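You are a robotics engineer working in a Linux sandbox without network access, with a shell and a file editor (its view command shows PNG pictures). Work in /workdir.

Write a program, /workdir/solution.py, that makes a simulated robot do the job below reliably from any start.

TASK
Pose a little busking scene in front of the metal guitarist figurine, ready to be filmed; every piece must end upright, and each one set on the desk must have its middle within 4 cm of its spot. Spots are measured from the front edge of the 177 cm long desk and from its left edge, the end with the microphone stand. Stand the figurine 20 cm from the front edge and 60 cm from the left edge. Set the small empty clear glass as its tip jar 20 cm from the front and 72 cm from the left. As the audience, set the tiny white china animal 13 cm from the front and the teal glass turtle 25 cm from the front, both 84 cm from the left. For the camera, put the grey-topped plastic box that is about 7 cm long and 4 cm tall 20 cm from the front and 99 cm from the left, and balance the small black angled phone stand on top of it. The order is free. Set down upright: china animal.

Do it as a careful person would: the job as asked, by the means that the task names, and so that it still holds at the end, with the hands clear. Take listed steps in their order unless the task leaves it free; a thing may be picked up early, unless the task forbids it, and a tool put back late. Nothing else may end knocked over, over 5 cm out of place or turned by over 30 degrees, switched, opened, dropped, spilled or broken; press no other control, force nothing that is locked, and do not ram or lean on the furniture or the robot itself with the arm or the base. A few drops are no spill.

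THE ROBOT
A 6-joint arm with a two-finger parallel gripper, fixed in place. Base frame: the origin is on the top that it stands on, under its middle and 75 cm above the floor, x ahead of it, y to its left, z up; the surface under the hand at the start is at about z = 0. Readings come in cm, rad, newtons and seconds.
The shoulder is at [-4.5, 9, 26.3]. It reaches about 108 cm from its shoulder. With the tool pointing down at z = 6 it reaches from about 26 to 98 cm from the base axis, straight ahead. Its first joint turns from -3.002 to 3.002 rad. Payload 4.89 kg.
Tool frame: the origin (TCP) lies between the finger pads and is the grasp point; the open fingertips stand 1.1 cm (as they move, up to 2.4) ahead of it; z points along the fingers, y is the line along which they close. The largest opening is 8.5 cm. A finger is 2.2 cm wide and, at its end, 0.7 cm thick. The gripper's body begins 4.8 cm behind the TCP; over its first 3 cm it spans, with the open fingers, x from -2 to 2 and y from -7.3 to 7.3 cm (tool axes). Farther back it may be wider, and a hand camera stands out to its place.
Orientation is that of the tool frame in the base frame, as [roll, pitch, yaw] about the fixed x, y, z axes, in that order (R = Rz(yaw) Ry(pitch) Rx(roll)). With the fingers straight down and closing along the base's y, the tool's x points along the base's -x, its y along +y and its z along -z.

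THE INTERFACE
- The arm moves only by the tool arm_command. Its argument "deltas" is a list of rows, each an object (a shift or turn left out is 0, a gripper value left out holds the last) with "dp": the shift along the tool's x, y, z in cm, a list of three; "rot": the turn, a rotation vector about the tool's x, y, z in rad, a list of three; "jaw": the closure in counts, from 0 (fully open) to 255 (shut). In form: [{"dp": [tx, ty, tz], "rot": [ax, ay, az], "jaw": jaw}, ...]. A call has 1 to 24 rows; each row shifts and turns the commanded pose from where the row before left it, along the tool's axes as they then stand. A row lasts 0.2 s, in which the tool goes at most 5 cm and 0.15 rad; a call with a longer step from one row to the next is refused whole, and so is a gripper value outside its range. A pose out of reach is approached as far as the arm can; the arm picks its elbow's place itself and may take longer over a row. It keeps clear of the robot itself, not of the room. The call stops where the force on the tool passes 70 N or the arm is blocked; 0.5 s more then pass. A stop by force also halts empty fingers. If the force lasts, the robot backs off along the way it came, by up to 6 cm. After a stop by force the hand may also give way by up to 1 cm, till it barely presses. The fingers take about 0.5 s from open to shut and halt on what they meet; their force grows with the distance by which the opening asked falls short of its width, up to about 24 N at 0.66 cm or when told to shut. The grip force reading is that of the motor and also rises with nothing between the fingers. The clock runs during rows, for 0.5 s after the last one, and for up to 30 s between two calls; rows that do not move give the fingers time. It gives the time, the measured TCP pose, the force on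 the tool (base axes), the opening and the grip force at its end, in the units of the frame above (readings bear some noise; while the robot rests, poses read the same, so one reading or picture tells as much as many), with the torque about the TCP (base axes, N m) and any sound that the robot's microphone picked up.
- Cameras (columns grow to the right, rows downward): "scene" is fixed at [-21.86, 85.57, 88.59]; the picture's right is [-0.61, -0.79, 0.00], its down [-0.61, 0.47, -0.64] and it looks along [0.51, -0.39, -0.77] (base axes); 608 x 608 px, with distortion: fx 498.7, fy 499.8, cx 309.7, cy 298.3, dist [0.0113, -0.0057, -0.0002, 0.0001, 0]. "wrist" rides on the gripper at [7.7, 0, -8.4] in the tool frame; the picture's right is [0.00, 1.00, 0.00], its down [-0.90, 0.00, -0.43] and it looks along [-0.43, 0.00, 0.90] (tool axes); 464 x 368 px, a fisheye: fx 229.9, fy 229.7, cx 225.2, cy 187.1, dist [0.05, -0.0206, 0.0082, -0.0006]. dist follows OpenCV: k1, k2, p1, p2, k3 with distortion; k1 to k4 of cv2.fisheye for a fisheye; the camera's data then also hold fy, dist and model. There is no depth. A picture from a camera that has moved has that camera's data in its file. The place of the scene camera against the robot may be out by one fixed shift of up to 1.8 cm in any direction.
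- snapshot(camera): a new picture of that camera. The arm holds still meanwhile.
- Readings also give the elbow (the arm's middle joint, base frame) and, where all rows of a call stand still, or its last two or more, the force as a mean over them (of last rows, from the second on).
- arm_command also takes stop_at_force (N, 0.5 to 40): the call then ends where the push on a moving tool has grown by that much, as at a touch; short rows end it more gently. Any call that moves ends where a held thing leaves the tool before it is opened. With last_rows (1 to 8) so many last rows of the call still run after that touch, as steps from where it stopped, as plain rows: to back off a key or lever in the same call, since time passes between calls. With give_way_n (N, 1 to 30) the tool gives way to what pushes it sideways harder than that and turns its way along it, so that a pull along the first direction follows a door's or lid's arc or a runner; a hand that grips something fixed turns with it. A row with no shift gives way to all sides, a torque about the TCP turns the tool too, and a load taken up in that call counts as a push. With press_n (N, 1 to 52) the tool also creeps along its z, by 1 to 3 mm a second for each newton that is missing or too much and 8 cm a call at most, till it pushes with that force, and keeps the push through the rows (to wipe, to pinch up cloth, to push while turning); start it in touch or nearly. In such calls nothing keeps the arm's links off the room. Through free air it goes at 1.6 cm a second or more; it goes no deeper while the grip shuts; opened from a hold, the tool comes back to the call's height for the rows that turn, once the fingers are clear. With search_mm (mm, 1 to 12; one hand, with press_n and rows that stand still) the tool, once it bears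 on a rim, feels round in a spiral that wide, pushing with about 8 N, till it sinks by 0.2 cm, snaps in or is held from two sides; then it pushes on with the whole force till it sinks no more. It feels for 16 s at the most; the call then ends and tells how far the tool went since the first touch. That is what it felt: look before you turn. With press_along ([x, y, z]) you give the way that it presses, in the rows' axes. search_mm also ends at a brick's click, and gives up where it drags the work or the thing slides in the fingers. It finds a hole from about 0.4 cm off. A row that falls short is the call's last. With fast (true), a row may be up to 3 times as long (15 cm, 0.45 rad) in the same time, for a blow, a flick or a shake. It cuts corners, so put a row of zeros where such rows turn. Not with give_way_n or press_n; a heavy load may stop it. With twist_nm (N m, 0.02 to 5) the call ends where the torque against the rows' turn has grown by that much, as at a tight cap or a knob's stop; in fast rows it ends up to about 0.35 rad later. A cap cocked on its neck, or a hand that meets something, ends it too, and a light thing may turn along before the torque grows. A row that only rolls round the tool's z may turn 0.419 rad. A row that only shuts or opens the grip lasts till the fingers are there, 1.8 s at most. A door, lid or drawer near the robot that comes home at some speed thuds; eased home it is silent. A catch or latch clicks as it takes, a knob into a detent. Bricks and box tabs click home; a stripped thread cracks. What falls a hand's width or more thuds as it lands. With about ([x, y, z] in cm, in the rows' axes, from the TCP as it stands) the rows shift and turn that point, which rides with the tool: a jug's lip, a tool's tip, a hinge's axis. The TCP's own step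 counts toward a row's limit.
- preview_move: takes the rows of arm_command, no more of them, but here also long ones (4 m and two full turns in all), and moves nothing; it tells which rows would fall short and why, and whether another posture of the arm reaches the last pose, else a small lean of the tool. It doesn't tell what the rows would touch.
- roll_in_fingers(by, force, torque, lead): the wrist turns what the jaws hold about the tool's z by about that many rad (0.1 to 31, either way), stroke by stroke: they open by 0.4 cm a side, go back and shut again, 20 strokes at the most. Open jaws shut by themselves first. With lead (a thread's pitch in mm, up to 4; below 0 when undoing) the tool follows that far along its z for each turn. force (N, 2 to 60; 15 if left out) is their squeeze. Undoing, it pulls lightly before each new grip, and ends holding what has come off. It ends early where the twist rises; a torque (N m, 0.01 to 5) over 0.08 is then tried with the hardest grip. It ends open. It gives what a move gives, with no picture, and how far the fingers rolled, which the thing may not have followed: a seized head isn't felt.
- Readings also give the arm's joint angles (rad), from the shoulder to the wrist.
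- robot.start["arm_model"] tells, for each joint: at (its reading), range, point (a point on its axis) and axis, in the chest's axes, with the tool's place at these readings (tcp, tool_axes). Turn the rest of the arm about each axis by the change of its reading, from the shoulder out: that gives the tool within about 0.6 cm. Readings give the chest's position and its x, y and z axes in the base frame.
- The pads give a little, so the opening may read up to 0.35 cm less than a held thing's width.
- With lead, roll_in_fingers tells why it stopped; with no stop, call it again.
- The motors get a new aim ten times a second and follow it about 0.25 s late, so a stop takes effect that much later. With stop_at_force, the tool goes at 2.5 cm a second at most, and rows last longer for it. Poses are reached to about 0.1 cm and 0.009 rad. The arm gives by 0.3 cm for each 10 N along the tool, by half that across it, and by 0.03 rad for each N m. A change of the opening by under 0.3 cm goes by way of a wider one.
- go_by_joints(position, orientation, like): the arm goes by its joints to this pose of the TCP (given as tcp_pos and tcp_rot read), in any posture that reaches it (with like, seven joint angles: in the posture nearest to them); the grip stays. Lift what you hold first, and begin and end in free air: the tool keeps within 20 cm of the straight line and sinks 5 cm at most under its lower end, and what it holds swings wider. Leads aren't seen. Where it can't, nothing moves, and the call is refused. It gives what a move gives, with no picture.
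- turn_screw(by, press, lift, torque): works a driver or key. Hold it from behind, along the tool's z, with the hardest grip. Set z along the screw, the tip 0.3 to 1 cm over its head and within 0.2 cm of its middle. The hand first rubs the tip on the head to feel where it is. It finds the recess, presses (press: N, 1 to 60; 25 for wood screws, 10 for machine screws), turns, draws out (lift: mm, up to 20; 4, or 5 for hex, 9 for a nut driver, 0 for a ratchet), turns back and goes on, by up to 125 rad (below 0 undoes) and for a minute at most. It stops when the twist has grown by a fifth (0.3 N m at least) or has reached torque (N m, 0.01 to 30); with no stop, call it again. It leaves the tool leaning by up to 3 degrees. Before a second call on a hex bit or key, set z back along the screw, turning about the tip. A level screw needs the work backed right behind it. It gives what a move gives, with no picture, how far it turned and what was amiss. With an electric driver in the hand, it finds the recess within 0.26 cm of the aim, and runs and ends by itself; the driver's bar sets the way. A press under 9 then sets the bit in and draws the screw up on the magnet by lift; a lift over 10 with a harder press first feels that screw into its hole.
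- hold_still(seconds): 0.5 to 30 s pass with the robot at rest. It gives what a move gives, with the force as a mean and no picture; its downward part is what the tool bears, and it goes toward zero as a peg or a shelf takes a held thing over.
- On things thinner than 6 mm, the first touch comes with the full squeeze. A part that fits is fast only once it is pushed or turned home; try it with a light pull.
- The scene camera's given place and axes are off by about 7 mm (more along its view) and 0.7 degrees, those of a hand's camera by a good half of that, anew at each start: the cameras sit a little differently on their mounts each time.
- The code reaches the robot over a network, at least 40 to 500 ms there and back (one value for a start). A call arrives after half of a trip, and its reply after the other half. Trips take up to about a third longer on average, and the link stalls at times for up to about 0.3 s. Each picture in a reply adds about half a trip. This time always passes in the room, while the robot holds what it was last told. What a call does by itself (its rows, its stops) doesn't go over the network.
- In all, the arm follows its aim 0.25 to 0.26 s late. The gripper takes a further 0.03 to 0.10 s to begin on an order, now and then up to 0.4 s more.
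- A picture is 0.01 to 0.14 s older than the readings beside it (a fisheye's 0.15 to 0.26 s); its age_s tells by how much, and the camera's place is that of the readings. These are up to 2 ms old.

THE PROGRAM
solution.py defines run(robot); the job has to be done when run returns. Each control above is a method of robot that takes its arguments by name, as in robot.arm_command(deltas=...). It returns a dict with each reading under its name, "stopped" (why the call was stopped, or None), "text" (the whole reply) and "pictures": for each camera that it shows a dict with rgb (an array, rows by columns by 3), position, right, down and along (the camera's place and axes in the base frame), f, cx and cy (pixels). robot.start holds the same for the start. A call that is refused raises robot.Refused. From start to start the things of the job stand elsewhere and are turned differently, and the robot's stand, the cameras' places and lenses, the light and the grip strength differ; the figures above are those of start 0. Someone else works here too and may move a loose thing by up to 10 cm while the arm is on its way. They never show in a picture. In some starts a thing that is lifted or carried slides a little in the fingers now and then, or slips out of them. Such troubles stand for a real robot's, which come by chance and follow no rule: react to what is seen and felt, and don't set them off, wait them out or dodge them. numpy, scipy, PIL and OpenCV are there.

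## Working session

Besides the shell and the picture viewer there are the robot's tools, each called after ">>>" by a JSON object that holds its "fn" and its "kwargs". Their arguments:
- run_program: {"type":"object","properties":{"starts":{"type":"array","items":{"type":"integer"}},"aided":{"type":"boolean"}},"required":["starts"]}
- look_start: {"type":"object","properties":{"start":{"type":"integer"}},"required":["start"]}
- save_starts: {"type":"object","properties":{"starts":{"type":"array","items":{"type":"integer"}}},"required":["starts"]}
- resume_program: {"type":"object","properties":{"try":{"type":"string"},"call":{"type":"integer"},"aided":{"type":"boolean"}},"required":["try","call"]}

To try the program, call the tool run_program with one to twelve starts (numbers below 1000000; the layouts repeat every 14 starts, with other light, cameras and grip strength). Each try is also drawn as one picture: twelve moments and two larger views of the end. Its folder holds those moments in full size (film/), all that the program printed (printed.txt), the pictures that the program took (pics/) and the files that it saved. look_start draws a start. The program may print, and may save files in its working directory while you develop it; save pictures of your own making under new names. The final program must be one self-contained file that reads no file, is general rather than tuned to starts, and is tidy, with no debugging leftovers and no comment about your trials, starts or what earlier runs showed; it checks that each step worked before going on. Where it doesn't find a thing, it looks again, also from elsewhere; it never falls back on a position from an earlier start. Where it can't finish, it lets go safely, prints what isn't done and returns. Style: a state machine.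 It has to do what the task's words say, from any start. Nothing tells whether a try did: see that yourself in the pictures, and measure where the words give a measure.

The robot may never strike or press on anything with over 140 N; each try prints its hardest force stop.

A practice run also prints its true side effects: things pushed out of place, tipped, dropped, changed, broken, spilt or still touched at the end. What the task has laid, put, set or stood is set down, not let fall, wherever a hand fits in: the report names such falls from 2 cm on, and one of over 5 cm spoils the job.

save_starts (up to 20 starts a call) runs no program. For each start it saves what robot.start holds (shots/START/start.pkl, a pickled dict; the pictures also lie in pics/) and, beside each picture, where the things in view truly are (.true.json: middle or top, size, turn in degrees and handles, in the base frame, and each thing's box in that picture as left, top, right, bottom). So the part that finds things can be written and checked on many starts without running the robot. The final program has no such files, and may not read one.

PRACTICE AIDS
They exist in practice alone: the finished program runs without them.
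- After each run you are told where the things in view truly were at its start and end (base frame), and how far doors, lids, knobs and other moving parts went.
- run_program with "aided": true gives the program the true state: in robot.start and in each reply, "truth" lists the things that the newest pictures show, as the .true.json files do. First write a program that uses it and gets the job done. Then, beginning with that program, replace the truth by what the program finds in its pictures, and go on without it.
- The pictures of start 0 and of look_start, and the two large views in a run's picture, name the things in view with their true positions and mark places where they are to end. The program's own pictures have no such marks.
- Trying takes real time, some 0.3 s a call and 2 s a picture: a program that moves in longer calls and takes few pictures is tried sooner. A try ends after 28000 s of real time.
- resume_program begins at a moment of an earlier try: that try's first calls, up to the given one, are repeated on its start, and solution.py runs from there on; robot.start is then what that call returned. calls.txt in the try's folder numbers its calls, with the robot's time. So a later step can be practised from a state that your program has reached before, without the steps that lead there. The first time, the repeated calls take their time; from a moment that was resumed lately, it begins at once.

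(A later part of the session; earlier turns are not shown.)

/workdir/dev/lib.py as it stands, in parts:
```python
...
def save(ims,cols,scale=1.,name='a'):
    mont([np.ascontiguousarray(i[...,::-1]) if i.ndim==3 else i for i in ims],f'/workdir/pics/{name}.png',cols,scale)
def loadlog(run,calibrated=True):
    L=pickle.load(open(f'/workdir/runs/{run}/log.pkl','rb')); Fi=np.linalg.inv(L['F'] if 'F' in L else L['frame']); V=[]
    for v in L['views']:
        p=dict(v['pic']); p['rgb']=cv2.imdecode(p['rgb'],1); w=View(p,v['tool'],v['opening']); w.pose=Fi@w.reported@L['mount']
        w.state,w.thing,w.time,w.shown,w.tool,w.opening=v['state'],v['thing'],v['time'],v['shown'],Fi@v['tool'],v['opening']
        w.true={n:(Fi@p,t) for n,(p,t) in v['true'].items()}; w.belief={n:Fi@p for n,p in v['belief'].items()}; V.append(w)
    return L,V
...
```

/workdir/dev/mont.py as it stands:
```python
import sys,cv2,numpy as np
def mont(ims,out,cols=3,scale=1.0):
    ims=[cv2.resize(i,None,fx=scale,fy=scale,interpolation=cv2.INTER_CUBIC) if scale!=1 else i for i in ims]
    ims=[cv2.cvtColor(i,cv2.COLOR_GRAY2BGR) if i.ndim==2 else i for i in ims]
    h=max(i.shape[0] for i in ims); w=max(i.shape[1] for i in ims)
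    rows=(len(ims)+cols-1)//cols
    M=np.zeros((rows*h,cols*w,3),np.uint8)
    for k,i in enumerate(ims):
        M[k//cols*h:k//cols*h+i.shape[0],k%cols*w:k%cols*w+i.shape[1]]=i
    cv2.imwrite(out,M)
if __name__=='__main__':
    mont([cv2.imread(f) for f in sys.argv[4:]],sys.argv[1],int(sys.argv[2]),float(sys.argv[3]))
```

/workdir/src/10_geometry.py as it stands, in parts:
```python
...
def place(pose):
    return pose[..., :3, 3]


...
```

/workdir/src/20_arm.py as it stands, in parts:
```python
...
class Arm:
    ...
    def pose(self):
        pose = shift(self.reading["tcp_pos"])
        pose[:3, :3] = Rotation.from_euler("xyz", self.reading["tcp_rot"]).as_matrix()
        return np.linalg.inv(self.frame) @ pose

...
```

```bash
cd /workdir && cat src/70_plan.py src/80_scene.py src/90_job.py
```

```text
# ---------------------------------------------------------------- keeping clear


class Obstacles:
    """Points of the room's surfaces over a level floor, and the ways between them."""

    def __init__(self, arm, points, floor=0.0):
        self.arm, self.floor = arm, floor
        self.tree = cKDTree(points)

    def distance(self, poses, balls, cap):
        """For each pose, how near the balls come to a point; anything beyond the cap counts as the cap."""
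        centres, nearest = apply(poses, balls[:, :3]), np.full(poses.shape[:-2], float(cap))
        for radius in np.unique(balls[:, 3]):
            found = self.tree.query(centres[..., balls[:, 3] == radius, :], distance_upper_bound=cap + radius)[0]
            nearest = np.minimum(nearest, found.min(-1) - radius)
        return nearest

    def over_floor(self, poses, balls):
        return (apply(poses, balls[:, :3])[..., 2] - balls[:, 3]).min(-1) - self.floor

    def clearance(self, poses, balls, cap):
        """The same for the balls and the arm's links together; far below zero where the arm cannot go."""
        _, allowed, links = self.arm.posture(poses)
        found = self.tree.query(links, distance_upper_bound=cap + LINK_RADIUS)[0]
        beside_links = np.minimum(found, links[..., 2]).min(-1) - LINK_RADIUS
        return np.where(allowed, np.minimum(self.distance(poses, balls, cap), beside_links), -9.0)

    def route(self, start, end, balls, margin, detours=True):
        """Straight legs that keep the margin, or near their ends the room that there is; None if there are none."""
        def room(poses):
            return np.minimum(self.clearance(poses, balls, margin), 2 * self.over_floor(poses, balls))

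        ends = np.stack([start, end])
        at_ends = np.maximum(room(ends), -0.5) - 0.15

        def leg(a, b):
            poses = self.arm.line(a, b)
            if poses is None:
                return None
            apart = np.linalg.norm(place(poses)[:, None] - place(ends), axis=-1)
            needed = np.minimum((at_ends + 0.12 * apart).min(1), margin)
            return poses if all(np.all(room(poses[k::3]) >= needed[k::3]) for k in (1, 2, 3)) else None

        def ways_out(pose):
            ways = []
            for back in (0 * Z, -4 * pose[:3, 2], -8 * pose[:3, 2], -6 * Y, -14 * Y):
                first = leg(pose, shift(back) @ pose)
                for rise in (0, 2, 4.5, 8, 12, 18, 26) if first is not None else ():
                    second = leg(first[-1], shift(rise * Z) @ first[-1])
                    if second is None:
                        break
                    ways.append(([first, second], np.linalg.norm(back) + rise + 2 * bool(rise) + 2 * back.any()))
            return ways

        direct = leg(start, end)
        if direct is not None:
            return [direct]
        pairs = sorted(product(ways_out(start), ways_out(end)), key=lambda pair: pair[0][1] + pair[1][1]
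                       + np.linalg.norm(place(pair[0][0][1][-1] - pair[1][0][1][-1])))
        for (out, _), (back, _) in pairs[:120] + pairs[120::6]:
            across = leg(out[1][-1], back[1][-1])
            if across is not None:
                return [poses for poses in (*out, across, back[1][::-1], back[0][::-1])
                        if not np.allclose(poses[0], poses[-1])]
        for heading in range(0, 360, 90) if detours else ():
            hub = tool_pose(OPEN_AIR, heading)
            halves = [self.route(a, b, balls, margin, False) for a, b in ((start, hub), (hub, end))]
            if None not in halves:
                return halves[0] + halves[1]
        return None

    def viewpoints(self, eye, target, balls):
        """Tool poses that put the camera at the eye and the target well in its picture, the handiest first."""
        heading, lean = lattice(range(0, 360, 15), range(-60, 61, 10)).T
        poses = tool_pose(0 * Z, heading, lean)
        poses = shift(eye - poses[:, :3, :3] @ CAMERA_PLACE) @ poses
        off = np.degrees(np.arccos((poses[:, :3, :3] @ BEST_SIGHT @ unit(target - eye)).clip(-1, 1)))
        poses, off = poses[off < 28], off[off < 28]
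        room = np.minimum(self.clearance(poses, balls, 5), self.over_floor(poses, balls))
        travel = np.abs(self.arm.posture(poses)[0] - self.arm.posture(self.arm.aim)[0])[:, 3:].sum(1)
        order = np.argsort((off / 12) ** 2 + travel + (5 - room) ** 2)
        return poses[order[room[order] > 2]]


@dataclass
class Plan:
    """How a thing is taken and where it is put."""
    grasp: np.ndarray           # the tool in the thing's frame
    pick: np.ndarray
    put: np.ndarray
    load: np.ndarray            # the hand and the thing as balls in the tool frame

    @staticmethod
    def raised(pose):
        """Drawn back along the fingers till the thing is off its support."""
        return pose @ shift(LIFT / min(pose[2, 2], -0.5) * Z)


def cramped(obstacles, poses, thing):
    """The cost of moving the fingers in, closing them and raising the hand at each pose; inf where there is no room."""
    wide, narrow = hand_balls(thing.opening), hand_balls(thing.width)
    cost = np.where(obstacles.over_floor(poses, narrow) > 0.1, 0.0, np.inf)
    for back, balls in ((0, wide), (0, narrow), (1.2, wide), (2.5, wide), (4.5, wide), (STANDOFF, wide)):
        padded = balls + np.outer(np.where(balls[:, 2] < -3, 0.4, 0), [0, 0, 0, 1])
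        left = np.isfinite(cost)
        room = obstacles.clearance(poses[left] @ shift(-back * Z), padded, 1.2)
        cost[left] = np.where(room > -0.35, np.maximum(cost[left], 5 * (1.2 - room) ** 2), np.inf)
    return cost + 2 * (1 + poses[:, 2, 2]) + 30 * poses[:, 2, 1] ** 2


def plans_for(thing, goals, goal_costs, at_pick, at_put):
    """Ways to take the thing and put it at one of the goals, the roomiest first."""
    grasps, costs = thing.grasps
    level = np.abs((thing.pose @ grasps)[:, 2, 1]) < 0.15
    grasps, costs = grasps[level], costs[level] + cramped(at_pick, thing.pose @ grasps[level], thing)
    body = np.c_[thinned(thing.points, 0.8), np.full(len(thinned(thing.points, 0.8)), 0.2)]
    room = at_put.distance(goals, body, 2.0)
    goals, goal_costs = goals[room > 0.3], (goal_costs + 3 * (2.0 - room) ** 2)[room > 0.3]
    goals, goal_costs = goals[np.argsort(goal_costs)[:100]], np.sort(goal_costs)[:100]
    order, options = np.argsort(costs)[:np.isfinite(costs).sum()], []
    for index in order[:16].tolist() + order[16:400:12].tolist() if len(goals) else ():
        pick, puts = thing.pose @ grasps[index], goals @ grasps[index]
        if options and costs[index] > min(options)[0] + 2:
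            break
        rolled = np.abs(at_put.arm.posture(puts)[0] - at_put.arm.posture(pick)[0])[:, 5]
        totals = costs[index] + goal_costs + cramped(at_put, puts, thing) + 0.3 * rolled
        options += [(totals[best], index, best) for best in np.argsort(totals)[:3] if np.isfinite(totals[best])]
    for _, index, best in sorted(options)[:8]:
        held = np.c_[apply(np.linalg.inv(grasps[index]), body[:, :3]), body[:, 3]]
        yield Plan(grasps[index], thing.pose @ grasps[index], goals[best] @ grasps[index],
                   np.vstack([hand_balls(thing.width), held]))


# ---------------------------------------------------------------- what is known of the room


class Scene:
    """The pictures so far, the room's surfaces and the places of the things."""

    def __init__(self, arm):
        self.arm, self.things = arm, things_of_the_job()
        self.views, self.mount, self.surfaces = [], np.eye(4), np.empty((0, 3))

    def named(self, name):
        return next(thing for thing in self.things if thing.name == name)

    def known(self, but=None):
        return [thing for thing in self.things if thing.pose is not None and thing is not but]

    def picture(self):
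        shown = self.arm.robot.snapshot(camera="wrist")["pictures"]["wrist"]
        self.views.append(View(shown, self.arm.frame @ self.arm.pose, self.arm.opening))
        self.pose_views()
        return self.views[-1]

    def pose_views(self):
        for view in self.views:
            view.pose = np.linalg.inv(self.arm.frame) @ view.reported @ self.mount

    def calibrate(self):
        self.mount = mount_error(self.views[:40])
        self.pose_views()

    def adopt_frame(self, frame):
        self.arm.adopt_frame(frame)
        self.pose_views()

    def scan(self, views, nearest, cell, wanted):
        """Maps a part of the room anew."""
        points = scanned_surfaces(views, nearest, cell, lambda found: wanted(found) & (found[:, 2] > 0.9))
        self.surfaces = np.vstack([self.surfaces[~wanted(self.surfaces)], points[points[:, 2] > 1.3]])

    def unmap(self, thing):
        """Takes a thing out of the map, with the skirt that stereo drapes round it; its own shape stands in."""
        below_top = thing.surface[:, 2].max() + 0.6 - self.surfaces[:, 2]
        beside = cKDTree(thing.surface[:, :2]).query(self.surfaces[:, :2], distance_upper_bound=3)[0]
        skirt = np.clip(1.8 - 0.7 * (self.surfaces[:, 2] - thing.support), 0.5, None)
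        self.surfaces = self.surfaces[(beside > skirt) | (below_top < 0) | (self.surfaces[:, 2] < thing.support - 1)]

    def tall_parts(self):
        """What stands well above the shelf, such as a plain screen, is taken to go on upward unseen."""
        raised = self.surfaces[self.surfaces[:, 2] > 18]
        if len(raised) == 0:
            return raised
        shelf = np.argmax(np.bincount(np.rint(raised[:, 2]).astype(int)))
        tall = thinned(raised[raised[:, 2] > shelf + 8.5], 1.0)
        tall = tall[cKDTree(tall).query(tall, 5)[0][:, -1] < 2.2]
        return thinned(np.vstack([tall + rise * Z for rise in range(1, 32)]), 1.0)

    def obstacles(self, but=None, floor=0.0):
        """All that the hand must avoid; a floor stands in for the mapped surfaces up to its height."""
        points = [self.surfaces[self.surfaces[:, 2] > floor + 0.6], self.tall_parts()]
        return Obstacles(self.arm, np.vstack(points + [thing.surface for thing in self.known(but)]), floor)

    def is_placed(self, thing):
        if not thing.upright:
            return False
        if thing.name == "phone stand":
            box = self.named("box")
            return (self.is_placed(box) and abs(thing.support - box.height) < 1
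                    and np.linalg.norm((thing.centre - box.centre)[:2]) < 1.8)
        return thing.support < 1 and np.linalg.norm(thing.centre[:2] - thing.spot) < 2.8

    def goals(self, thing):
        """Poses in which the thing would count as placed, and their costs."""
        if thing.name == "phone stand":
            return self.named("box").pose @ shift(self.named("box").height * Z) @ turn(Z, [0, 180]), np.zeros(2)
        offsets = np.vstack([0 * Z, toward(np.arange(0, 360, 60)), 2 * toward(np.arange(30, 390, 60))])
        return self.standing(thing, offsets + (*thing.spot, 0), 2 * np.linalg.norm(offsets, axis=1), 10)

    def parking(self, thing):
        """Poses on the desk away from all spots, and their costs."""
        places = lattice(np.arange(44, 112, 4), np.arange(8, 40, 4), [0])
        places = places[cKDTree([other.spot for other in self.things]).query(places[:, :2])[0] > 12]
        return self.standing(thing, places, 0.1 * np.linalg.norm(places - place(thing.pose), axis=1), 45)

    @staticmethod
    def standing(thing, places, costs, step):
        turned = turn(Z, np.arange(0, 360, step)) @ shift(-np.array(thing.middle))
        return (shift(places)[:, None] @ turned).reshape(-1, 4, 4), np.repeat(costs, len(turned))


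# ---------------------------------------------------------------- the state machine

MAX_TRIES = 6
FREE_SPEED, CARRY_SPEED = 4.5, 2.0      # cm a row


class State(Enum):
    FIND_FRONT = auto()
    FIND_LEFT = auto()
    SURVEY = auto()
    CHOOSE = auto()
    SEARCH = auto()
    STUDY = auto()
    REACH = auto()
    GRASP = auto()
    LIFT = auto()
    CARRY = auto()
    SET_DOWN = auto()
    RELEASE = auto()
    REVIEW = auto()
    RECOVER = auto()
    FINISH = auto()
    DONE = auto()


class Job:
    """Each state is the method of its name: it does one step, checks it and returns the next state."""

    def __init__(self, robot):
        self.arm = Arm(robot)
        self.scene = Scene(self.arm)
        self.thing = self.plan = self.grip = None
        self.to_park = self.reviewed = self.surveyed = False
        self.troubles, self.wariness = 0, 0.0

    def run(self):
        state = State.FIND_FRONT
        while state is not State.DONE:
            try:
                state = getattr(self, state.name.lower())()
            except Trouble as trouble:
                print(f"{state.name.lower()}: {trouble}")
                self.troubles += 1
                state = State.DONE if state is State.FINISH else State.RECOVER

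    # -- shared moves

    def empty_route(self, pose):
        hand = hand_balls(round(min(max(self.arm.opening, 0.0), FULL_OPENING), 1))
        return self.scene.obstacles().route(self.arm.aim, pose, hand, 2.0 + self.wariness)

    def travel(self, legs, speed):
        for poses in legs:
            if self.arm.follow(poses, speed):
                self.wariness = min(self.wariness + 1.0, 3.0)
                self.arm.slide(-2 * unit(place(poses[-1] - poses[0]) + 1e-6 * Z), 0.5, stop_at_force=8)
                raise Trouble("the move was stopped on its way")

    def look(self, stations):
        """A picture from each eye toward its target, as far as the arm gets there."""
        if self.arm.opening < FULL_OPENING - 0.3:
            self.rise()
            self.arm.set_opening(FULL_OPENING)
        views = []
        for eye, target in np.array(stations, float):
            poses = self.scene.obstacles().viewpoints(eye, target, hand_balls(FULL_OPENING))
            legs = next(filter(self.arm.approves, filter(None, map(self.empty_route, poses[:4]))), None)
            if legs:
                self.travel(legs, FREE_SPEED)
                views.append(self.scene.picture())
        return views

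    def rise(self):
        """Draws the hand back along its fingers till it has room to open."""
        poses = self.arm.aim @ shift(np.outer([0, 3, 6, 9, 12], -Z))
        room = self.scene.obstacles().clearance(poses, hand_balls(FULL_OPENING), 1.5)
        if np.argmax(room) > 0:
            self.arm.slide(place(poses[np.argmax(room)] - poses[0]), 1.5)

    # -- finding the desk and the things

    def find_front(self):
        arm, start = self.arm, self.arm.aim
        for spin in (0, 90, 180, 270):
            poses = arm.line(arm.aim, start @ turn(Z, spin))
            if poses is not None:
                self.travel([poses], FREE_SPEED)
                self.scene.picture()
        self.scene.calibrate()
        self.scene.adopt_frame(self.scene.front_frame())
        return State.FIND_LEFT

    def find_left(self):
        base = self.arm.base[0]
        self.look([((base - left, 14, 45), (base - left - aside, 18, 0))
                   for left, aside in ((30, 0), (44, 0), (58, 0), (72, 8), (86, 16))])
        self.scene.calibrate()
        self.scene.adopt_frame(self.scene.corner_frame())
        return State.SURVEY

    def survey(self):
        first = len(self.scene.views) if self.surveyed else 0
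        self.look([((u, 34, 45), (u, 36, 0)) for u in (58, 72, 86, 100, 114)]
                  + [((u, v, z), (u - 6, 74, 28)) for u, v, z in ((104, 46, 56), (93, 48, 48), (82, 46, 56),
                                                                  (71, 48, 48), (62, 42, 56), (58, 36, 47))])
        self.scene.calibrate()
        views = self.scene.views[first:]
        self.scene.scan(views, 20, 0.6, lambda points: np.linalg.norm((points - self.arm.base)[:, :2], axis=1) > 12)
        for thing in self.scene.things:
            self.scene.find(thing, views)
        for thing in self.scene.known():
            self.scene.unmap(thing)
        self.surveyed = True
        return State.CHOOSE

    def choose(self):
        scene, self.to_park = self.scene, False
        left = [thing for thing in scene.things if not scene.is_placed(thing) and thing.tries < MAX_TRIES]
        lost = [thing for thing in left if thing.pose is None]
        if not scene.is_placed(scene.named("box")):
            left = [thing for thing in left if thing.name != "phone stand"]
        if not lost and not left:
            return State.FINISH if self.reviewed else State.REVIEW
        self.reviewed, self.thing = False, (lost + left)[0]
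        if lost:
            return State.SEARCH
        return State.STUDY if self.thing.support > 10 and not self.thing.studied else State.REACH

    def search(self):
        """Looks for a thing round the place where it last was; failing that, everywhere."""
        thing = self.thing
        if thing.last_place is not None and thing.last_place[2] > 10:
            self.scene.find(thing, self.look_closely(thing.last_place), thing.last_place, 14)
        if thing.last_place is not None and thing.pose is None:
            below = np.array([thing.last_place[0], min(thing.last_place[1], 55), 0])
            eyes = below + 9 * toward([0, 180, 270, 90]) + (thing.height + 28) * Z
            self.scene.find(thing, self.look([(eye, below) for eye in eyes]), below, 22)
        if thing.pose is not None:
            return State.CHOOSE
        thing.tries += 2
        return State.SURVEY

    def look_closely(self, target):
        return self.look([(target + offset, target + 1.5 * Z) for offset in (
            (14, -9, 25), (7, -9, 25), (0, -9, 25), (-6, -9, 25), (-2, -15, 18), (5, -15, 18), (12, -15, 18))])

    def study(self):
        """Maps the crowded surroundings of a thing on the shelf finely."""
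        thing, target = self.thing, place(self.thing.pose)
        views = self.look_closely(target)
        self.scene.calibrate()
        self.scene.scan(views, 13, 0.3, lambda points: np.linalg.norm(points - target, axis=1) < 20)
        for other in self.scene.known():
            if np.linalg.norm(place(other.pose) - target) < 24:
                self.scene.find(other, views, place(other.pose), 5)
        for other in self.scene.known():
            self.scene.unmap(other)
        thing.studied = thing.pose is not None
        return State.CHOOSE

    # -- moving one thing

    def carry_route(self, start, plan):
        return self.scene.obstacles(self.thing).route(start, plan.raised(plan.put), plan.load, 1.2 + self.wariness)

    def reach(self):
        """Plans the whole move, brings the hand before the thing and looks whether all is still as planned."""
        arm, scene, thing = self.arm, self.scene, self.thing
        thing.tries += 1
        self.rise()
        arm.set_opening(thing.opening)
        goals = scene.parking(thing) if self.to_park else scene.goals(thing)
        for plan in plans_for(thing, *goals, scene.obstacles(thing, thing.support), scene.obstacles(thing)):
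            onward = self.carry_route(plan.raised(plan.pick), plan)
            legs = onward and self.empty_route(plan.pick @ shift(-STANDOFF * Z))
            if legs and arm.approves([*legs, plan.pick[None], *onward, plan.put[None]]):
                break
        else:
            return self.make_room()
        self.travel(legs, FREE_SPEED)
        if scene.changes(scene.picture(), thing):
            return State.CHOOSE
        self.plan, plan.pick = plan, thing.pose @ plan.grasp
        return State.GRASP

    def make_room(self):
        """With no way to move a thing, parks the one that is in its way or else looks at it anew."""
        thing = self.thing
        print(f"there is no room to move the {thing.name}")

        def apart(other):
            return min(np.linalg.norm(other.centre[:2] - where) for where in (thing.centre[:2], thing.spot))

        near = [other for other in self.scene.known(thing)
                if apart(other) < 11 and not self.scene.is_placed(other) and other.tries < MAX_TRIES]
        if near and not self.to_park:
            self.thing, self.to_park = min(near, key=apart), True
            return State.REACH
        return State.STUDY

    def grasp(self):
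        arm, thing, pick = self.arm, self.thing, self.plan.pick
        stopped = (arm.follow(np.stack([arm.aim, pick @ shift((1 - STANDOFF) * Z)]), 1.0)
                   or arm.slide((STANDOFF - 3) * pick[:3, 2], 0.5, stop_at_force=5)
                   or arm.slide(place(pick - arm.pose), 0.3, stop_at_force=4))
        if stopped and np.linalg.norm(place(pick - arm.pose)) > 0.35:
            self.back_out()
            raise Trouble(f"the fingers met something on their way to the {thing.name}")
        arm.set_opening(thing.width - thing.squeeze, 0.35)
        self.grip = arm.opening
        if not max(thing.width - thing.squeeze + 0.1, thing.width - 0.5) < self.grip < thing.width + 0.6:
            self.back_out()
            raise Trouble(f"the fingers did not close on the {thing.name} as they should")
        return State.LIFT

    def back_out(self):
        """Opens and leaves along the fingers; where the thing now is has to be seen anew."""
        self.arm.set_opening(self.thing.opening, 0.6)
        self.grip = None
        self.arm.slide(-STANDOFF * self.arm.aim[:3, 2], 1.5)
        self.scene.lose(self.thing, self.arm.aim @ shift(STANDOFF * Z) @ np.linalg.inv(self.plan.grasp))

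    @property
    def holding(self):
        return self.grip is not None and self.arm.opening > self.thing.width - self.thing.squeeze + 0.08

    def lift(self):
        arm, plan = self.arm, self.plan
        stopped = arm.slide(place(plan.raised(plan.pick) - plan.pick), 0.4, stop_at_force=15)
        if stopped or not self.holding or arm.opening < self.grip - 0.25:
            if self.holding:
                arm.slide(place(plan.pick - arm.pose), 0.3, stop_at_force=2.5)
            self.back_out()
            raise Trouble(f"the {self.thing.name} did not come up with the hand")
        return State.CARRY

    def carry(self):
        legs = self.carry_route(self.arm.aim, self.plan)
        if legs is None:
            raise Trouble(f"there is no way to carry the {self.thing.name}")
        for poses in legs:
            stopped = self.arm.follow(poses, CARRY_SPEED)
            if not self.holding:
                self.arm.hold_still(1.0)
                self.back_out()
                raise Trouble(f"the {self.thing.name} slipped out of the fingers")
            if stopped:
                raise Trouble(f"the {self.thing.name} met something on its way")
        self.thing.pose = self.arm.pose @ np.linalg.inv(self.plan.grasp)
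        self.scene.changes(self.scene.picture(), None)
        return State.SET_DOWN

    def set_down(self):
        arm, put = self.arm, self.plan.put
        path = np.stack([arm.aim, shift(0.6 * Z) @ put, shift(-0.9 * Z) @ put])
        touched = arm.follow(path, 0.2, stop_at_force=2.5)
        if self.holding and not touched:
            arm.slide((LIFT + 0.9) * Z, 0.5)
            raise Trouble(f"nothing was felt under the {self.thing.name}")
        return State.RELEASE

    def release(self):
        arm, thing = self.arm, self.thing
        thing.pose = self.plan.put @ np.linalg.inv(self.plan.grasp)
        arm.set_opening(thing.opening, 0.4)
        self.grip = None
        if arm.slide(-STANDOFF * arm.aim[:3, 2], 1.2):
            raise Trouble(f"the hand was stopped as it left the {thing.name}")
        self.scene.changes(self.scene.picture(), thing)
        return State.CHOOSE

    # -- endings

    def review(self):
        views = self.look([((u, v, 38), (u, 20, 3)) for u, v in ((100, 12), (90, 30), (78, 10), (66, 28))])
        for thing in self.scene.known():
            if thing.support < 10:
                self.scene.find(thing, views, place(thing.pose), 5)
        self.reviewed = True
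        return State.CHOOSE

    def recover(self):
        """Takes a held thing back to where it came from, or failing that sets it down right below."""
        if self.holding and self.plan.put is not self.plan.pick:
            self.plan.put = self.plan.pick
            return State.CARRY
        if self.grip is not None:
            if self.holding:
                self.arm.slide(-place(self.arm.aim)[2] * Z, 0.3, stop_at_force=2.5)
            self.back_out()
        return State.CHOOSE if self.surveyed and self.troubles < 25 else State.FINISH

    def finish(self):
        undone = [thing.name for thing in self.scene.things if not self.scene.is_placed(thing)]
        print(f"not done: {', '.join(undone)}" if undone else "the scene is set")
        if self.surveyed:
            self.rise()
        return State.DONE


def run(robot):
    Job(robot).run()
```

```bash
cd /workdir && cat build.sh dev/aid.py dev/log.py dev/lib.py dev/s2.py dev/s4.py dev/s6.py; ls runs/013_start0 runs/014_start2; cat shots/0/pics/*wrist*.true.json | head -60
```

```text
#!/bin/bash
# ./build.sh [dev files...]  -> solution.py
cd /workdir; cat src/*.py > solution.py; for f in "$@"; do cat dev/$f.py >> solution.py; done; python3 -m py_compile solution.py && wc -l solution.py

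# ======== dev: truth instead of perception
def _front(self):
    return LOG['F']@shift([place(np.linalg.inv(LOG['F']))[0],0,0])
def _corner(self): return np.linalg.inv(self.arm.frame)@LOG['F']
def _true(self,thing):
    if thing.name not in TRUE or TRUE[thing.name][1]>25: return None
    p=np.linalg.inv(self.arm.frame)@TRUE[thing.name][0]
    if place(p)[2]<.5: p[2,3]=0
    return p
def _find(self,thing,views,near=None,radius=None):
    thing.pose=_true(self,thing)
    if thing.pose is None and thing.name in TRUE: thing.tries+=2
def _changes(self,view,thing):
    out=False
    for t in self.known():
        if t is CTX['job'].thing and CTX['job'].grip is not None: continue
        p=_true(self,t)
        if p is None or np.linalg.norm(place(p-t.pose))>1: self.lose(t,t.pose); out=True
        elif t is thing: t.pose=p
    return out
def _lose(self,thing,pose): thing.last_place=place(pose).copy(); thing.pose=None
Scene.front_frame=_front; Scene.corner_frame=_corner; Scene.find=_find; Scene.changes=_changes; Scene.lose=_lose

# ======== dev logging
import pickle, time, sys, traceback
NAMES={'guitarist figurine':'guitarist figurine','small glass':'glass','project box':'box','phone stand':'phone stand','teal glass turtle':'turtle','small china animal':'china animal'}
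LOG=dict(views=[],events=[],maps=[]); TRUE={}; RAW={}; CTX=dict(state='',job=None)
def truth_frame(T):
    x=[x for x in T if x['name']=='desk front strip'][0]
    return shift([*x['top'][:2],0])@turn(Z,x['yaw'])@shift([-87,-14.5,0])
def note(*a):
    j=CTX['job']; s='%6.1f %5.0f %-9s '%(j.arm.reading['time'],time.process_time(),CTX['state'])+' '.join(str(np.round(x,2)) if isinstance(x,(np.ndarray,float)) else str(x) for x in a)
    LOG['events'].append(s); open('events.txt','a').write(s+'\n')
def take_truth(T):
    for x in T or []:
        RAW[x['name']]=x
        n=NAMES.get(x['name'])
        if n:
            p=shift([*x['centre'][:2],x['foot_top_z'][0]])@turn(Z,x['yaw'])
            if n=='guitarist figurine': p=p@shift([-1.38,.05,0])@turn(Z,23.5)
            if n=='turtle': p=p@shift([-1.1,0,0])
            j=CTX['job']
            if n in TRUE and j and np.linalg.norm(place(p-TRUE[n][0]))>.4 and not (j.thing is not None and j.thing.name==n and j.grip is not None):
                Fi=np.linalg.inv(LOG['F']); note('TRUE-MOVED',n,place(Fi@TRUE[n][0]),place(Fi@p),'tilt',x['tilt'])
            TRUE[n]=(p,x['tilt'])
class Spy:
    def __init__(s,r): s.r=r; s.start=r.start; s.Refused=r.Refused
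    def preview_move(s,**k):
        try: o=s.r.preview_move(**k)
        except s.Refused as e: note('preview refused',str(e)[:100]); raise
        if 'would fall short' in o: note('preview short',o['would fall short'][-130:])
        return o
    def hold_still(s,**k): return s.r.hold_still(**k)
    def arm_command(s,**k):
        o=s.r.arm_command(**k); take_truth(o.get('truth'))
        if o['stopped']: note('stopped',o['stopped'][:70],place(np.linalg.inv(CTX['job'].arm.frame)@shift(o['tcp_pos'])),o['wrist_force'],o['opening'])
        for key in o:
            if key.startswith('out of reach'): note('SHORT',o[key][:120])
        if 'jaw' in k['deltas'][-1]: note('jaw',k['deltas'][-1]['jaw'],o['opening'],o['gripper_force'],o['wrist_force'])
        return o
    def snapshot(s,**k):
        o=s.r.snapshot(**k); take_truth(o.get('truth')); j=CTX['job']; pic=dict(o['pictures']['wrist']); pic['rgb']=cv2.imencode('.png',np.asarray(pic['rgb']))[1]
        LOG['views'].append(dict(pic=pic,tool=j.arm.frame@j.arm.pose,opening=j.arm.opening,state=CTX['state'],thing=j.thing and j.thing.name,true=dict(TRUE),
            shown=[NAMES[x['name']] for x in o.get('truth') or [] if x['name'] in NAMES],belief={t.name:j.arm.frame@t.pose for t in j.scene.known()},frame=j.arm.frame,time=j.arm.reading['time']))
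        return o
def wrap(name):
    f=getattr(Job,name)
    def g(self):
        CTX['state']=name
        try: r=f(self)
        except Trouble as e: note('TROUBLE',e); raise
        t=self.thing; extra=[]
        if name in('survey','study'): LOG['maps'].append((name,self.arm.frame,self.scene.surfaces.astype(np.float32)))
        if name=='reach' and r is State.GRASP:
            p=self.plan; G=p.pick; note('plan pick',place(G),'z',G[:3,2],'x',G[:3,0],'inobj',place(p.grasp),'put',place(p.put),'z',p.put[:3,2])
        if t is not None and t.pose is not None and t.name in TRUE and name in('reach','study','search','release'):
            T=np.linalg.inv(self.arm.frame)@TRUE[t.name][0]; extra=['err',place(t.pose-T),'yaw',(heading_of(t.pose[:3,0])-heading_of(T[:3,0])+180)%360-180,'tilt',TRUE[t.name][1]]
        if name in('grasp','lift','carry','set_down'): extra=['open',self.arm.opening,'F',self.arm.reading['wrist_force'],'at',place(self.arm.pose-(self.plan.pick if name in('grasp','lift') else self.plan.put)),'tilt',TRUE.get(t.name,(0,0))[1]]
        if name!='choose': note('->',r.name,t and t.name,*extra)
        return r
    setattr(Job,name,g)
for _s in State:
    if _s is not State.DONE: wrap(_s.name.lower())
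def run(robot):
    if robot.start.get('truth'): LOG['F']=truth_frame(robot.start['truth']); take_truth(robot.start['truth'])
    LOG['start']={k:v for k,v in robot.start.items() if k not in('pictures','text')}
    job=CTX['job']=Job(Spy(robot))
    try: job.run()
    finally:
        LOG['frame']=job.arm.frame; LOG['mount']=job.scene.mount; pickle.dump(LOG,open('log.pkl','wb'))
import sys,glob,json,pickle,time,os
sys.path.insert(0,'/workdir/dev')
from mont import mont
def _src(upto='89'):
    for f in sorted(glob.glob('/workdir/src/*.py')):
        if os.path.basename(f)[:2]<=upto: exec(compile(open(f).read(),f,'exec'),globals())
_src()
np.set_printoptions(precision=2,suppress=True,linewidth=160)
def truth_things(start): return json.load(open(f'/workdir/shots/{start%14}/pics/000_scene.true.json'))['things']+json.load(open(f'/workdir/shots/{start%14}/pics/000_wrist.true.json'))['things']
def truth_frame(T):
    x=[x for x in T if x['name']=='desk front strip'][0]
    return shift([*x['top'][:2],0])@turn(Z,x['yaw'])@shift([-87,-14.5,0])
CAM=shift([7.7,0,-8.4]); CAM[:3,:3]=np.array([[0,1,0],unit([-.902,0,-.431]),unit([-.431,0,.902])]).T
def oldviews(run,start,n=24):
    F=truth_frame(truth_things(start)); out=[]
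    for f in sorted(glob.glob(f'/workdir/runs/{run}/pics/*wrist.png'))[:n]:
        j=json.load(open(f[:-3]+'json')); j['rgb']=cv2.imread(f)[...,::-1]
        p=shift(j['position']); p[:3,:3]=np.array([j['right'],j['down'],j['along']]).T
        out.append(View(j,p@np.linalg.inv(CAM),8.5))
    return F,out
def save(ims,cols,scale=1.,name='a'):
    mont([np.ascontiguousarray(i[...,::-1]) if i.ndim==3 else i for i in ims],f'/workdir/pics/{name}.png',cols,scale)
def loadlog(run,calibrated=True):
    L=pickle.load(open(f'/workdir/runs/{run}/log.pkl','rb')); Fi=np.linalg.inv(L['F'] if 'F' in L else L['frame']); V=[]
    for v in L['views']:
        p=dict(v['pic']); p['rgb']=cv2.imdecode(p['rgb'],1); w=View(p,v['tool'],v['opening']); w.pose=Fi@w.reported@L['mount']
        w.state,w.thing,w.time,w.shown,w.tool,w.opening=v['state'],v['thing'],v['time'],v['shown'],Fi@v['tool'],v['opening']
        w.true={n:(Fi@p,t) for n,(p,t) in v['true'].items()}; w.belief={n:Fi@p for n,p in v['belief'].items()}; V.append(w)
    return L,V
def crop(v,p,half=4.,size=220,img=None):
    c=v.project(np.array(p,float)); r=half/np.linalg.norm(np.array(p)-place(v.pose))*230; k=size/2/r
    M=np.array([[k,0,size/2-k*c[0]],[0,k,size/2-k*c[1]]]); return cv2.warpAffine(v.rgb if img is None else img,M,(size,size),flags=cv2.INTER_CUBIC),M
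from lib import *
def hmap(P,lo,hi,res,z0,z1):
    k=np.all((P[:,:2]>lo)&(P[:,:2]<hi),1)&(P[:,2]>z0-2)&(P[:,2]<z1+30); P=P[k]
    H=np.full((int((hi[1]-lo[1])/res)+1,int((hi[0]-lo[0])/res)+1),-99.)
    np.maximum.at(H,(((hi[1]-P[:,1])/res).astype(int),((P[:,0]-lo[0])/res).astype(int)),P[:,2])
    im=cv2.applyColorMap((np.clip((H-z0)/(z1-z0),0,1)*255).astype(np.uint8),cv2.COLORMAP_TURBO)[...,::-1].copy(); im[H<-90]=0
    return im
if __name__=='__main__':
  ims=[]
  for s in (1,2):
    F,V=oldviews(f'008_start{s}',s); E=mount_error(V)
    for v in V: v.pose=np.linalg.inv(F)@v.reported@E
    t=time.time()
    P=scanned_surfaces(V[14:22],13,.3,lambda p:np.linalg.norm(p-[60,73,26],axis=1)<22)
    print(len(P),time.time()-t)
    ims.append(cv2.resize(hmap(P[P[:,2]<31],(40,64),(85,85),.3,22,32),None,fx=4.5,fy=4.5,interpolation=0))
    k=(P[:,1]>72)&(P[:,1]<74); ims.append(cv2.resize(hmap(P[k][:,[0,2,1]],(48,22),(66,32),.1,72,74),None,fx=3.5,fy=3.5,interpolation=0))
    t=time.time()
    P=scanned_surfaces(V[:14],20,.6,lambda p:p[:,2]>.9); P=P[P[:,2]>1.1]
    print(len(P),time.time()-t)
    ims.append(cv2.resize(hmap(P,(10,-5),(150,90),.6,-2,45),None,fx=2.8,fy=2.2,interpolation=0))
    ims.append(cv2.resize(hmap(P[:,[0,2,1]],(10,-5),(150,90),.6,0,90),None,fx=2.8,fy=2.2,interpolation=0))
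  save(ims,2)
from lib import *
for s in (1,2,6):
    F,V=oldviews(f'008_start{s}',s); t=time.time(); E=mount_error(V[:3]); b=place(np.linalg.inv(F))
    for v in V: v.pose=np.linalg.inv(F)@v.reported@E
    c=place(V[0].pose)
    n,o,l=longest_edge(V[:3],c-100,c+100,np.arange(0,360,.5),b,(3,35))
    print(s,c,b,heading_of(n),o,l,time.time()-t)
    n,o,l=longest_edge(V[:3],[c[0]-100,5],c+100,np.arange(0,360,.5),b,(3,35)); print('  other',heading_of(n),o,l)
    n,o,l=longest_edge(V[:3],c-100,[c[0]+100,-5],np.arange(0,360,.5),b,(3,35)); print('  other',heading_of(n),o,l)
    E=mount_error(V[:10])
    for v in V: v.pose=np.linalg.inv(F)@v.reported@E
    n,o,l=longest_edge(V[:10],[-20,-8],[130,8],np.arange(267,273,.1),b,(3,35),.25); print('  front',heading_of(n),o,l)
    n,o,l=longest_edge(V[:10],[-40,1],[100,26],[180],b,(20,177),.25); print('  left',heading_of(n),o,l)
    n,o,l=longest_edge(V[:10],[5,1],[100,26],[180],b,(20,177),.25); print('  left other',heading_of(n),o,l)
    n,o,l=longest_edge(V[:10],[-40,1],[-2,26],[180],b,(20,177),.25); print('  left other',heading_of(n),o,l)
from lib import *
from s2 import hmap
def obox(c,s,yaw): return apply(shift(c)@turn(Z,yaw),block(-np.array(s)/2,np.array(s)/2))
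riser=obox((56,72.2,26.9),(4,3,3.1),12); mon=block((40,77,32.3),(81.2,78.6,50))
ims=[]
for run,z,p in (('013_start9',[-0.25,0.23,-0.94],[60.26,72.33,28.4]),('013_start0',[-0.37,0.33,-0.87],[60.44,72.14,28.43])):
    L,V=loadlog(run); z=unit(z); T=tool_pose(p,heading_of(z),np.degrees(np.arccos(-z[2])))@turn(Z,180)
    for nm,P in (('riser',riser),('mon',mon)):
        O=Obstacles(None,P); print(run,nm,[O.distance(T@shift(-k*Z),hand_balls(2.5),3).round(2) for k in (0,1.5,3)])
    nm,Fr,S=[m for m in L['maps']][-1]; S=apply(np.linalg.inv(L['F'])@Fr,S); print([m[0] for m in L['maps']])
    ims.append(cv2.resize(hmap(S[S[:,2]<31],(44,64),(76,84),.3,22,32),None,fx=4,fy=4,interpolation=0))
    k=(S[:,1]>68); ims.append(cv2.resize(hmap(S[k][:,[0,2,1]]*[1,1,-1],(35,22),(100,62),.5,-82,-68),None,fx=3.3,fy=3.3,interpolation=0))
    nm,Fr,S=L['maps'][0]; S=apply(np.linalg.inv(L['F'])@Fr,S)
    ims.append(cv2.resize(hmap(S,(20,-5),(140,90),.6,-2,45),None,fx=2.1,fy=1.7,interpolation=0))
save(ims,3)
runs/013_start0:
calls.txt
events.txt
film
film.png
log.pkl
pics
printed.txt
solution.py

runs/014_start2:
calls.txt
film
film.png
pics
printed.txt
solution.py
{"time_s": 0.0, "things": [{"name": "guitarist figurine", "centre": [12.6, 57.2, 8.9], "size": [10.4, 6.9, 17.7], "yaw": -134.0, "tilt": 0, "foot_top_z": [0.0, 17.7], "box": [274, 54, 320, 90]}, {"name": "desk front strip", "top": [0.5, 50.0, 0.0], "size": [120.0, 25.0], "yaw": -90.0}, {"name": "small glass", "centre": [13.3, 44.6, 1.8], "size": [4.8, 4.7, 3.6], "yaw": -70.0, "tilt": 0, "foot_top_z": [0.0, 3.6], "box": [230, 62, 250, 81]}, {"name": "small china animal", "centre": [59.0, 77.0, 26.7], "size": [2.8, 1.7, 2.7], "yaw": -90.0, "tilt": 3, "foot_top_z": [25.3, 28.1]}, {"name": "project box", "centre": [20.0, 36.0, 2.1], "size":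 [6.6, 4.8, 4.1], "yaw": -90.0, "tilt": 0, "foot_top_z": [0.0, 4.1], "box": [190, 88, 218, 109]}, {"name": "phone stand", "centre": [22.7, 45.5, 3.3], "size": [4.6, 4.0, 6.6], "yaw": -28.0, "tilt": 0, "foot_top_z": [0.0, 6.6], "box": [231, 97, 255, 120]}, {"name": "teal glass turtle", "centre": [61.4, 53.8, 26.8], "size": [12.3, 7.7, 5.2], "yaw": -78.0, "tilt": 0, "foot_top_z": [24.2, 29.4], "box": [251, 270, 303, 303]}, {"name": "orange lip balm", "centre": [58.8, 45.9, 26.6], "size": [5.1, 1.6, 1.6], "yaw": 22.0, "tilt": 0, "foot_top_z": [25.9, 27.4], "box": [238, 276, 252, 294]}, {"name": "baseball", "centre": [60.3, 40.4, 27.9], "size": [7.3, 7.3, 7.3], "yaw": -30.0, "tilt": 40, "foot_top_z": [22.0, 33.8], "box": [205, 278, 237, 309]}]}
```

```bash
cd /workdir/dev && cat > p1.py <<'EOF'
from lib import *
for r in ('013_start0','013_start2','013_start9'):
    L,V=loadlog(r)
    print(r,len(V))
    if r.endswith('0'):
        for i,v in enumerate(V): print(i,v.state,v.thing,place(v.pose),v.pose[:3,2])
L,V=loadlog('013_start0')
save([v.rgb for v in V[:20]],4,.85)
EOF
python3 p1.py
```

```text
013_start0 95
0 find_front None [95.57 30.07 62.41] [ 0.    0.44 -0.9 ]
1 find_front None [88.33 37.88 62.45] [ 0.44 -0.   -0.9 ]
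2 find_front None [96.08 45.1  62.37] [-0.   -0.44 -0.9 ]
3 find_front None [103.34  37.38  62.41] [-0.44  0.   -0.9 ]
4 find_left None [107.1   13.77  45.32] [-0.2  -0.19 -0.96]
5 find_left None [93.05 13.73 45.32] [-0.2  -0.19 -0.96]
6 find_left None [79.14 13.66 45.35] [-0.2  -0.19 -0.96]
7 find_left None [65.04 13.64 45.39] [-0.42 -0.11 -0.9 ]
8 find_left None [51.55 13.88 45.34] [-0.06  0.04 -1.  ]
9 survey None [58.35 33.95 45.45] [ 0.19 -0.2  -0.96]
10 survey None [72.27 33.94 45.36] [ 0.19 -0.2  -0.96]
11 survey None [86.36 34.04 45.37] [ 0.19 -0.2  -0.96]
12 survey None [100.16  33.77  45.43] [-0.08 -0.27 -0.96]
13 survey None [113.61  34.01  45.4 ] [-0.1   0.03 -0.99]
14 survey None [103.81  45.91  56.7 ] [-0.24  0.88 -0.41]
15 survey None [92.71 47.84 48.58] [-0.24  0.88 -0.41]
16 survey None [81.77 45.89 56.64] [-0.24  0.88 -0.41]
17 survey None [70.71 47.79 48.61] [-0.24  0.88 -0.41]
18 survey None [61.77 41.75 56.59] [-0.24  0.88 -0.41]
19 survey None [57.84 35.73 47.59] [-0.25  0.94 -0.25]
20 reach guitarist figurine [79.89 34.78 33.79] [-0.04 -0.44 -0.9 ]
21 carry guitarist figurine [59.12 27.58 27.49] [ 0.03 -0.44 -0.9 ]
22 release guitarist figurine [59.2  27.5  33.82] [ 0.03 -0.44 -0.9 ]
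23 reach glass [97.41 32.85 20.1 ] [-0.28 -0.33 -0.9 ]
24 carry glass [75.94 26.34 13.63] [-0.22 -0.38 -0.9 ]
25 release glass [75.95 26.37 19.99] [-0.22 -0.38 -0.9 ]
26 reach box [112.79  33.8   17.33] [-0.66  0.   -0.75]
27 carry box [108.68  23.29  11.3 ] [-0.62 -0.22 -0.75]
28 release box [110.19  23.74  17.4 ] [-0.62 -0.22 -0.75]
29 study phone stand [105.5   27.61  25.44] [-0.72  0.41 -0.56]
30 study phone stand [98.35 27.66 25.4 ] [-0.51  0.51 -0.7 ]
31 study phone stand [91.29 27.86 25.43] [-0.15  0.57 -0.81]
32 study phone stand [85.36 27.93 25.37] [ 0.16  0.57 -0.81]
33 study phone stand [89.24 21.83 18.46] [ 0.22  0.8  -0.56]
34 study phone stand [96.24 21.71 18.44] [-0.21  0.8  -0.56]
35 study phone stand [103.35  21.52  18.4 ] [-0.45  0.79 -0.41]
36 study phone stand [105.36  27.65  25.46] [-0.58  0.59 -0.56]
37 study phone stand [98.29 27.66 25.44] [-0.5   0.51 -0.7 ]
38 study phone stand [91.29 27.83 25.4 ] [-0.15  0.57 -0.81]
39 study phone stand [85.3  27.96 25.35] [ 0.16  0.57 -0.81]
40 study phone stand [89.28 21.8  18.4 ] [ 0.22  0.8  -0.56]
41 study phone stand [96.16 21.66 18.38] [-0.21  0.8  -0.56]
42 study phone stand [103.39  21.58  18.38] [-0.46  0.79 -0.41]
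43 study phone stand [105.39  27.58  25.36] [-0.59  0.59 -0.56]
44 study phone stand [98.23 27.62 25.4 ] [-0.5   0.51 -0.7 ]
45 study phone stand [91.29 27.83 25.31] [-0.15  0.57 -0.81]
46 study phone stand [85.37 27.97 25.35] [ 0.15  0.57 -0.81]
47 study phone stand [89.34 21.89 18.38] [ 0.21  0.8  -0.56]
48 study phone stand [96.2 21.7 18.4] [-0.21  0.8  -0.56]
49 study phone stand [103.31  21.54  18.33] [-0.45  0.79 -0.41]
50 study phone stand [105.39  27.54  25.34] [-0.58  0.59 -0.56]
51 study phone stand [98.3  27.66 25.34] [-0.51  0.51 -0.7 ]
52 study phone stand [91.3  27.84 25.32] [-0.15  0.57 -0.81]
53 study phone stand [85.34 27.99 25.25] [ 0.16  0.57 -0.81]
54 study phone stand [89.29 21.82 18.35] [ 0.22  0.8  -0.56]
55 study phone stand [96.22 21.64 18.33] [-0.21  0.8  -0.56]
56 study phone stand [103.39  21.59  18.32] [-0.45  0.79 -0.41]
57 study phone stand [105.34  27.55  25.36] [-0.58  0.59 -0.56]
58 study phone stand [98.31 27.68 25.37] [-0.5   0.51 -0.7 ]
59 study phone stand [91.25 27.91 25.34] [-0.15  0.57 -0.81]
60 study phone stand [85.31 27.96 25.22] [ 0.16  0.57 -0.81]
61 study phone stand [89.28 21.86 18.37] [ 0.22  0.8  -0.56]
62 study phone stand [96.28 21.73 18.36] [-0.21  0.8  -0.56]
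63 study phone stand [103.47  21.63  18.32] [-0.46  0.79 -0.41]
64 study phone stand [105.36  27.52  25.22] [-0.58  0.59 -0.56]
65 study phone stand [98.33 27.65 25.27] [-0.5   0.51 -0.7 ]
66 study phone stand [91.32 27.87 25.31] [-0.15  0.57 -0.81]
67 study phone stand [85.39 27.95 25.21] [ 0.15  0.57 -0.81]
68 study phone stand [89.34 21.89 18.4 ] [ 0.21  0.8  -0.56]
69 study phone stand [96.3  21.7  18.24] [-0.21  0.8  -0.56]
70 study phone stand [103.44  21.58  18.3 ] [-0.46  0.79 -0.41]
71 study turtle [95.94 65.99 49.37] [-0.58  0.59 -0.56]
72 study turtle [89.53 66.25 49.24] [-0.05  0.05 -1.  ]
73 study turtle [82.57 66.29 49.26] [ 0.09 -0.05 -0.99]
74 study turtle [76.43 66.6  49.32] [ 0.42 -0.12 -0.9 ]
75 study turtle [79.85 60.27 42.45] [ 0.    0.83 -0.56]
76 study turtle [86.88 60.15 42.45] [-0.21  0.8  -0.56]
77 study turtle [93.94 60.06 42.47] [-0.45  0.79 -0.41]
78 reach turtle [88.03 76.78 43.8 ] [-0.23 -0.06 -0.97]
79 carry turtle [85.44 26.09 15.19] [-0.21 -0.12 -0.97]
80 release turtle [88.7  27.91 19.83] [-0.21 -0.12 -0.97]
81 study china animal [74.79 64.23 50.4 ] [-0.36  0.2  -0.91]
82 study china animal [67.68 64.3  50.52] [-0.07  0.03 -1.  ]
83 study china animal [60.61 64.53 50.61] [ 0.09 -0.04 -0.99]
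84 study china animal [54.55 63.98 50.56] [-0.02  0.07 -1.  ]
85 study china animal [58.49 57.75 43.42] [-0.01  0.41 -0.91]
86 study china animal [65.57 57.88 43.49] [-0.11  0.39 -0.91]
87 study china animal [72.67 57.97 43.3 ] [-0.29  0.48 -0.83]
88 reach china animal [71.51 62.21 39.17] [-0.62  0.56 -0.56]
89 carry china animal [96.83 12.09  8.88] [-0.83  0.03 -0.56]
90 release china animal [99.84 12.09 13.91] [-0.83  0.03 -0.56]
91 review china animal [99.76 12.07 38.41] [-0.22  0.38 -0.9 ]
92 review china animal [89.78 30.38 38.32] [ 0.    0.1  -0.99]
93 review china animal [77.75 10.04 38.49] [-0.22  0.38 -0.9 ]
94 review china animal [65.71 28.28 38.39] [ 0.    0.1  -0.99]
013_start2 103
013_start9 103
```

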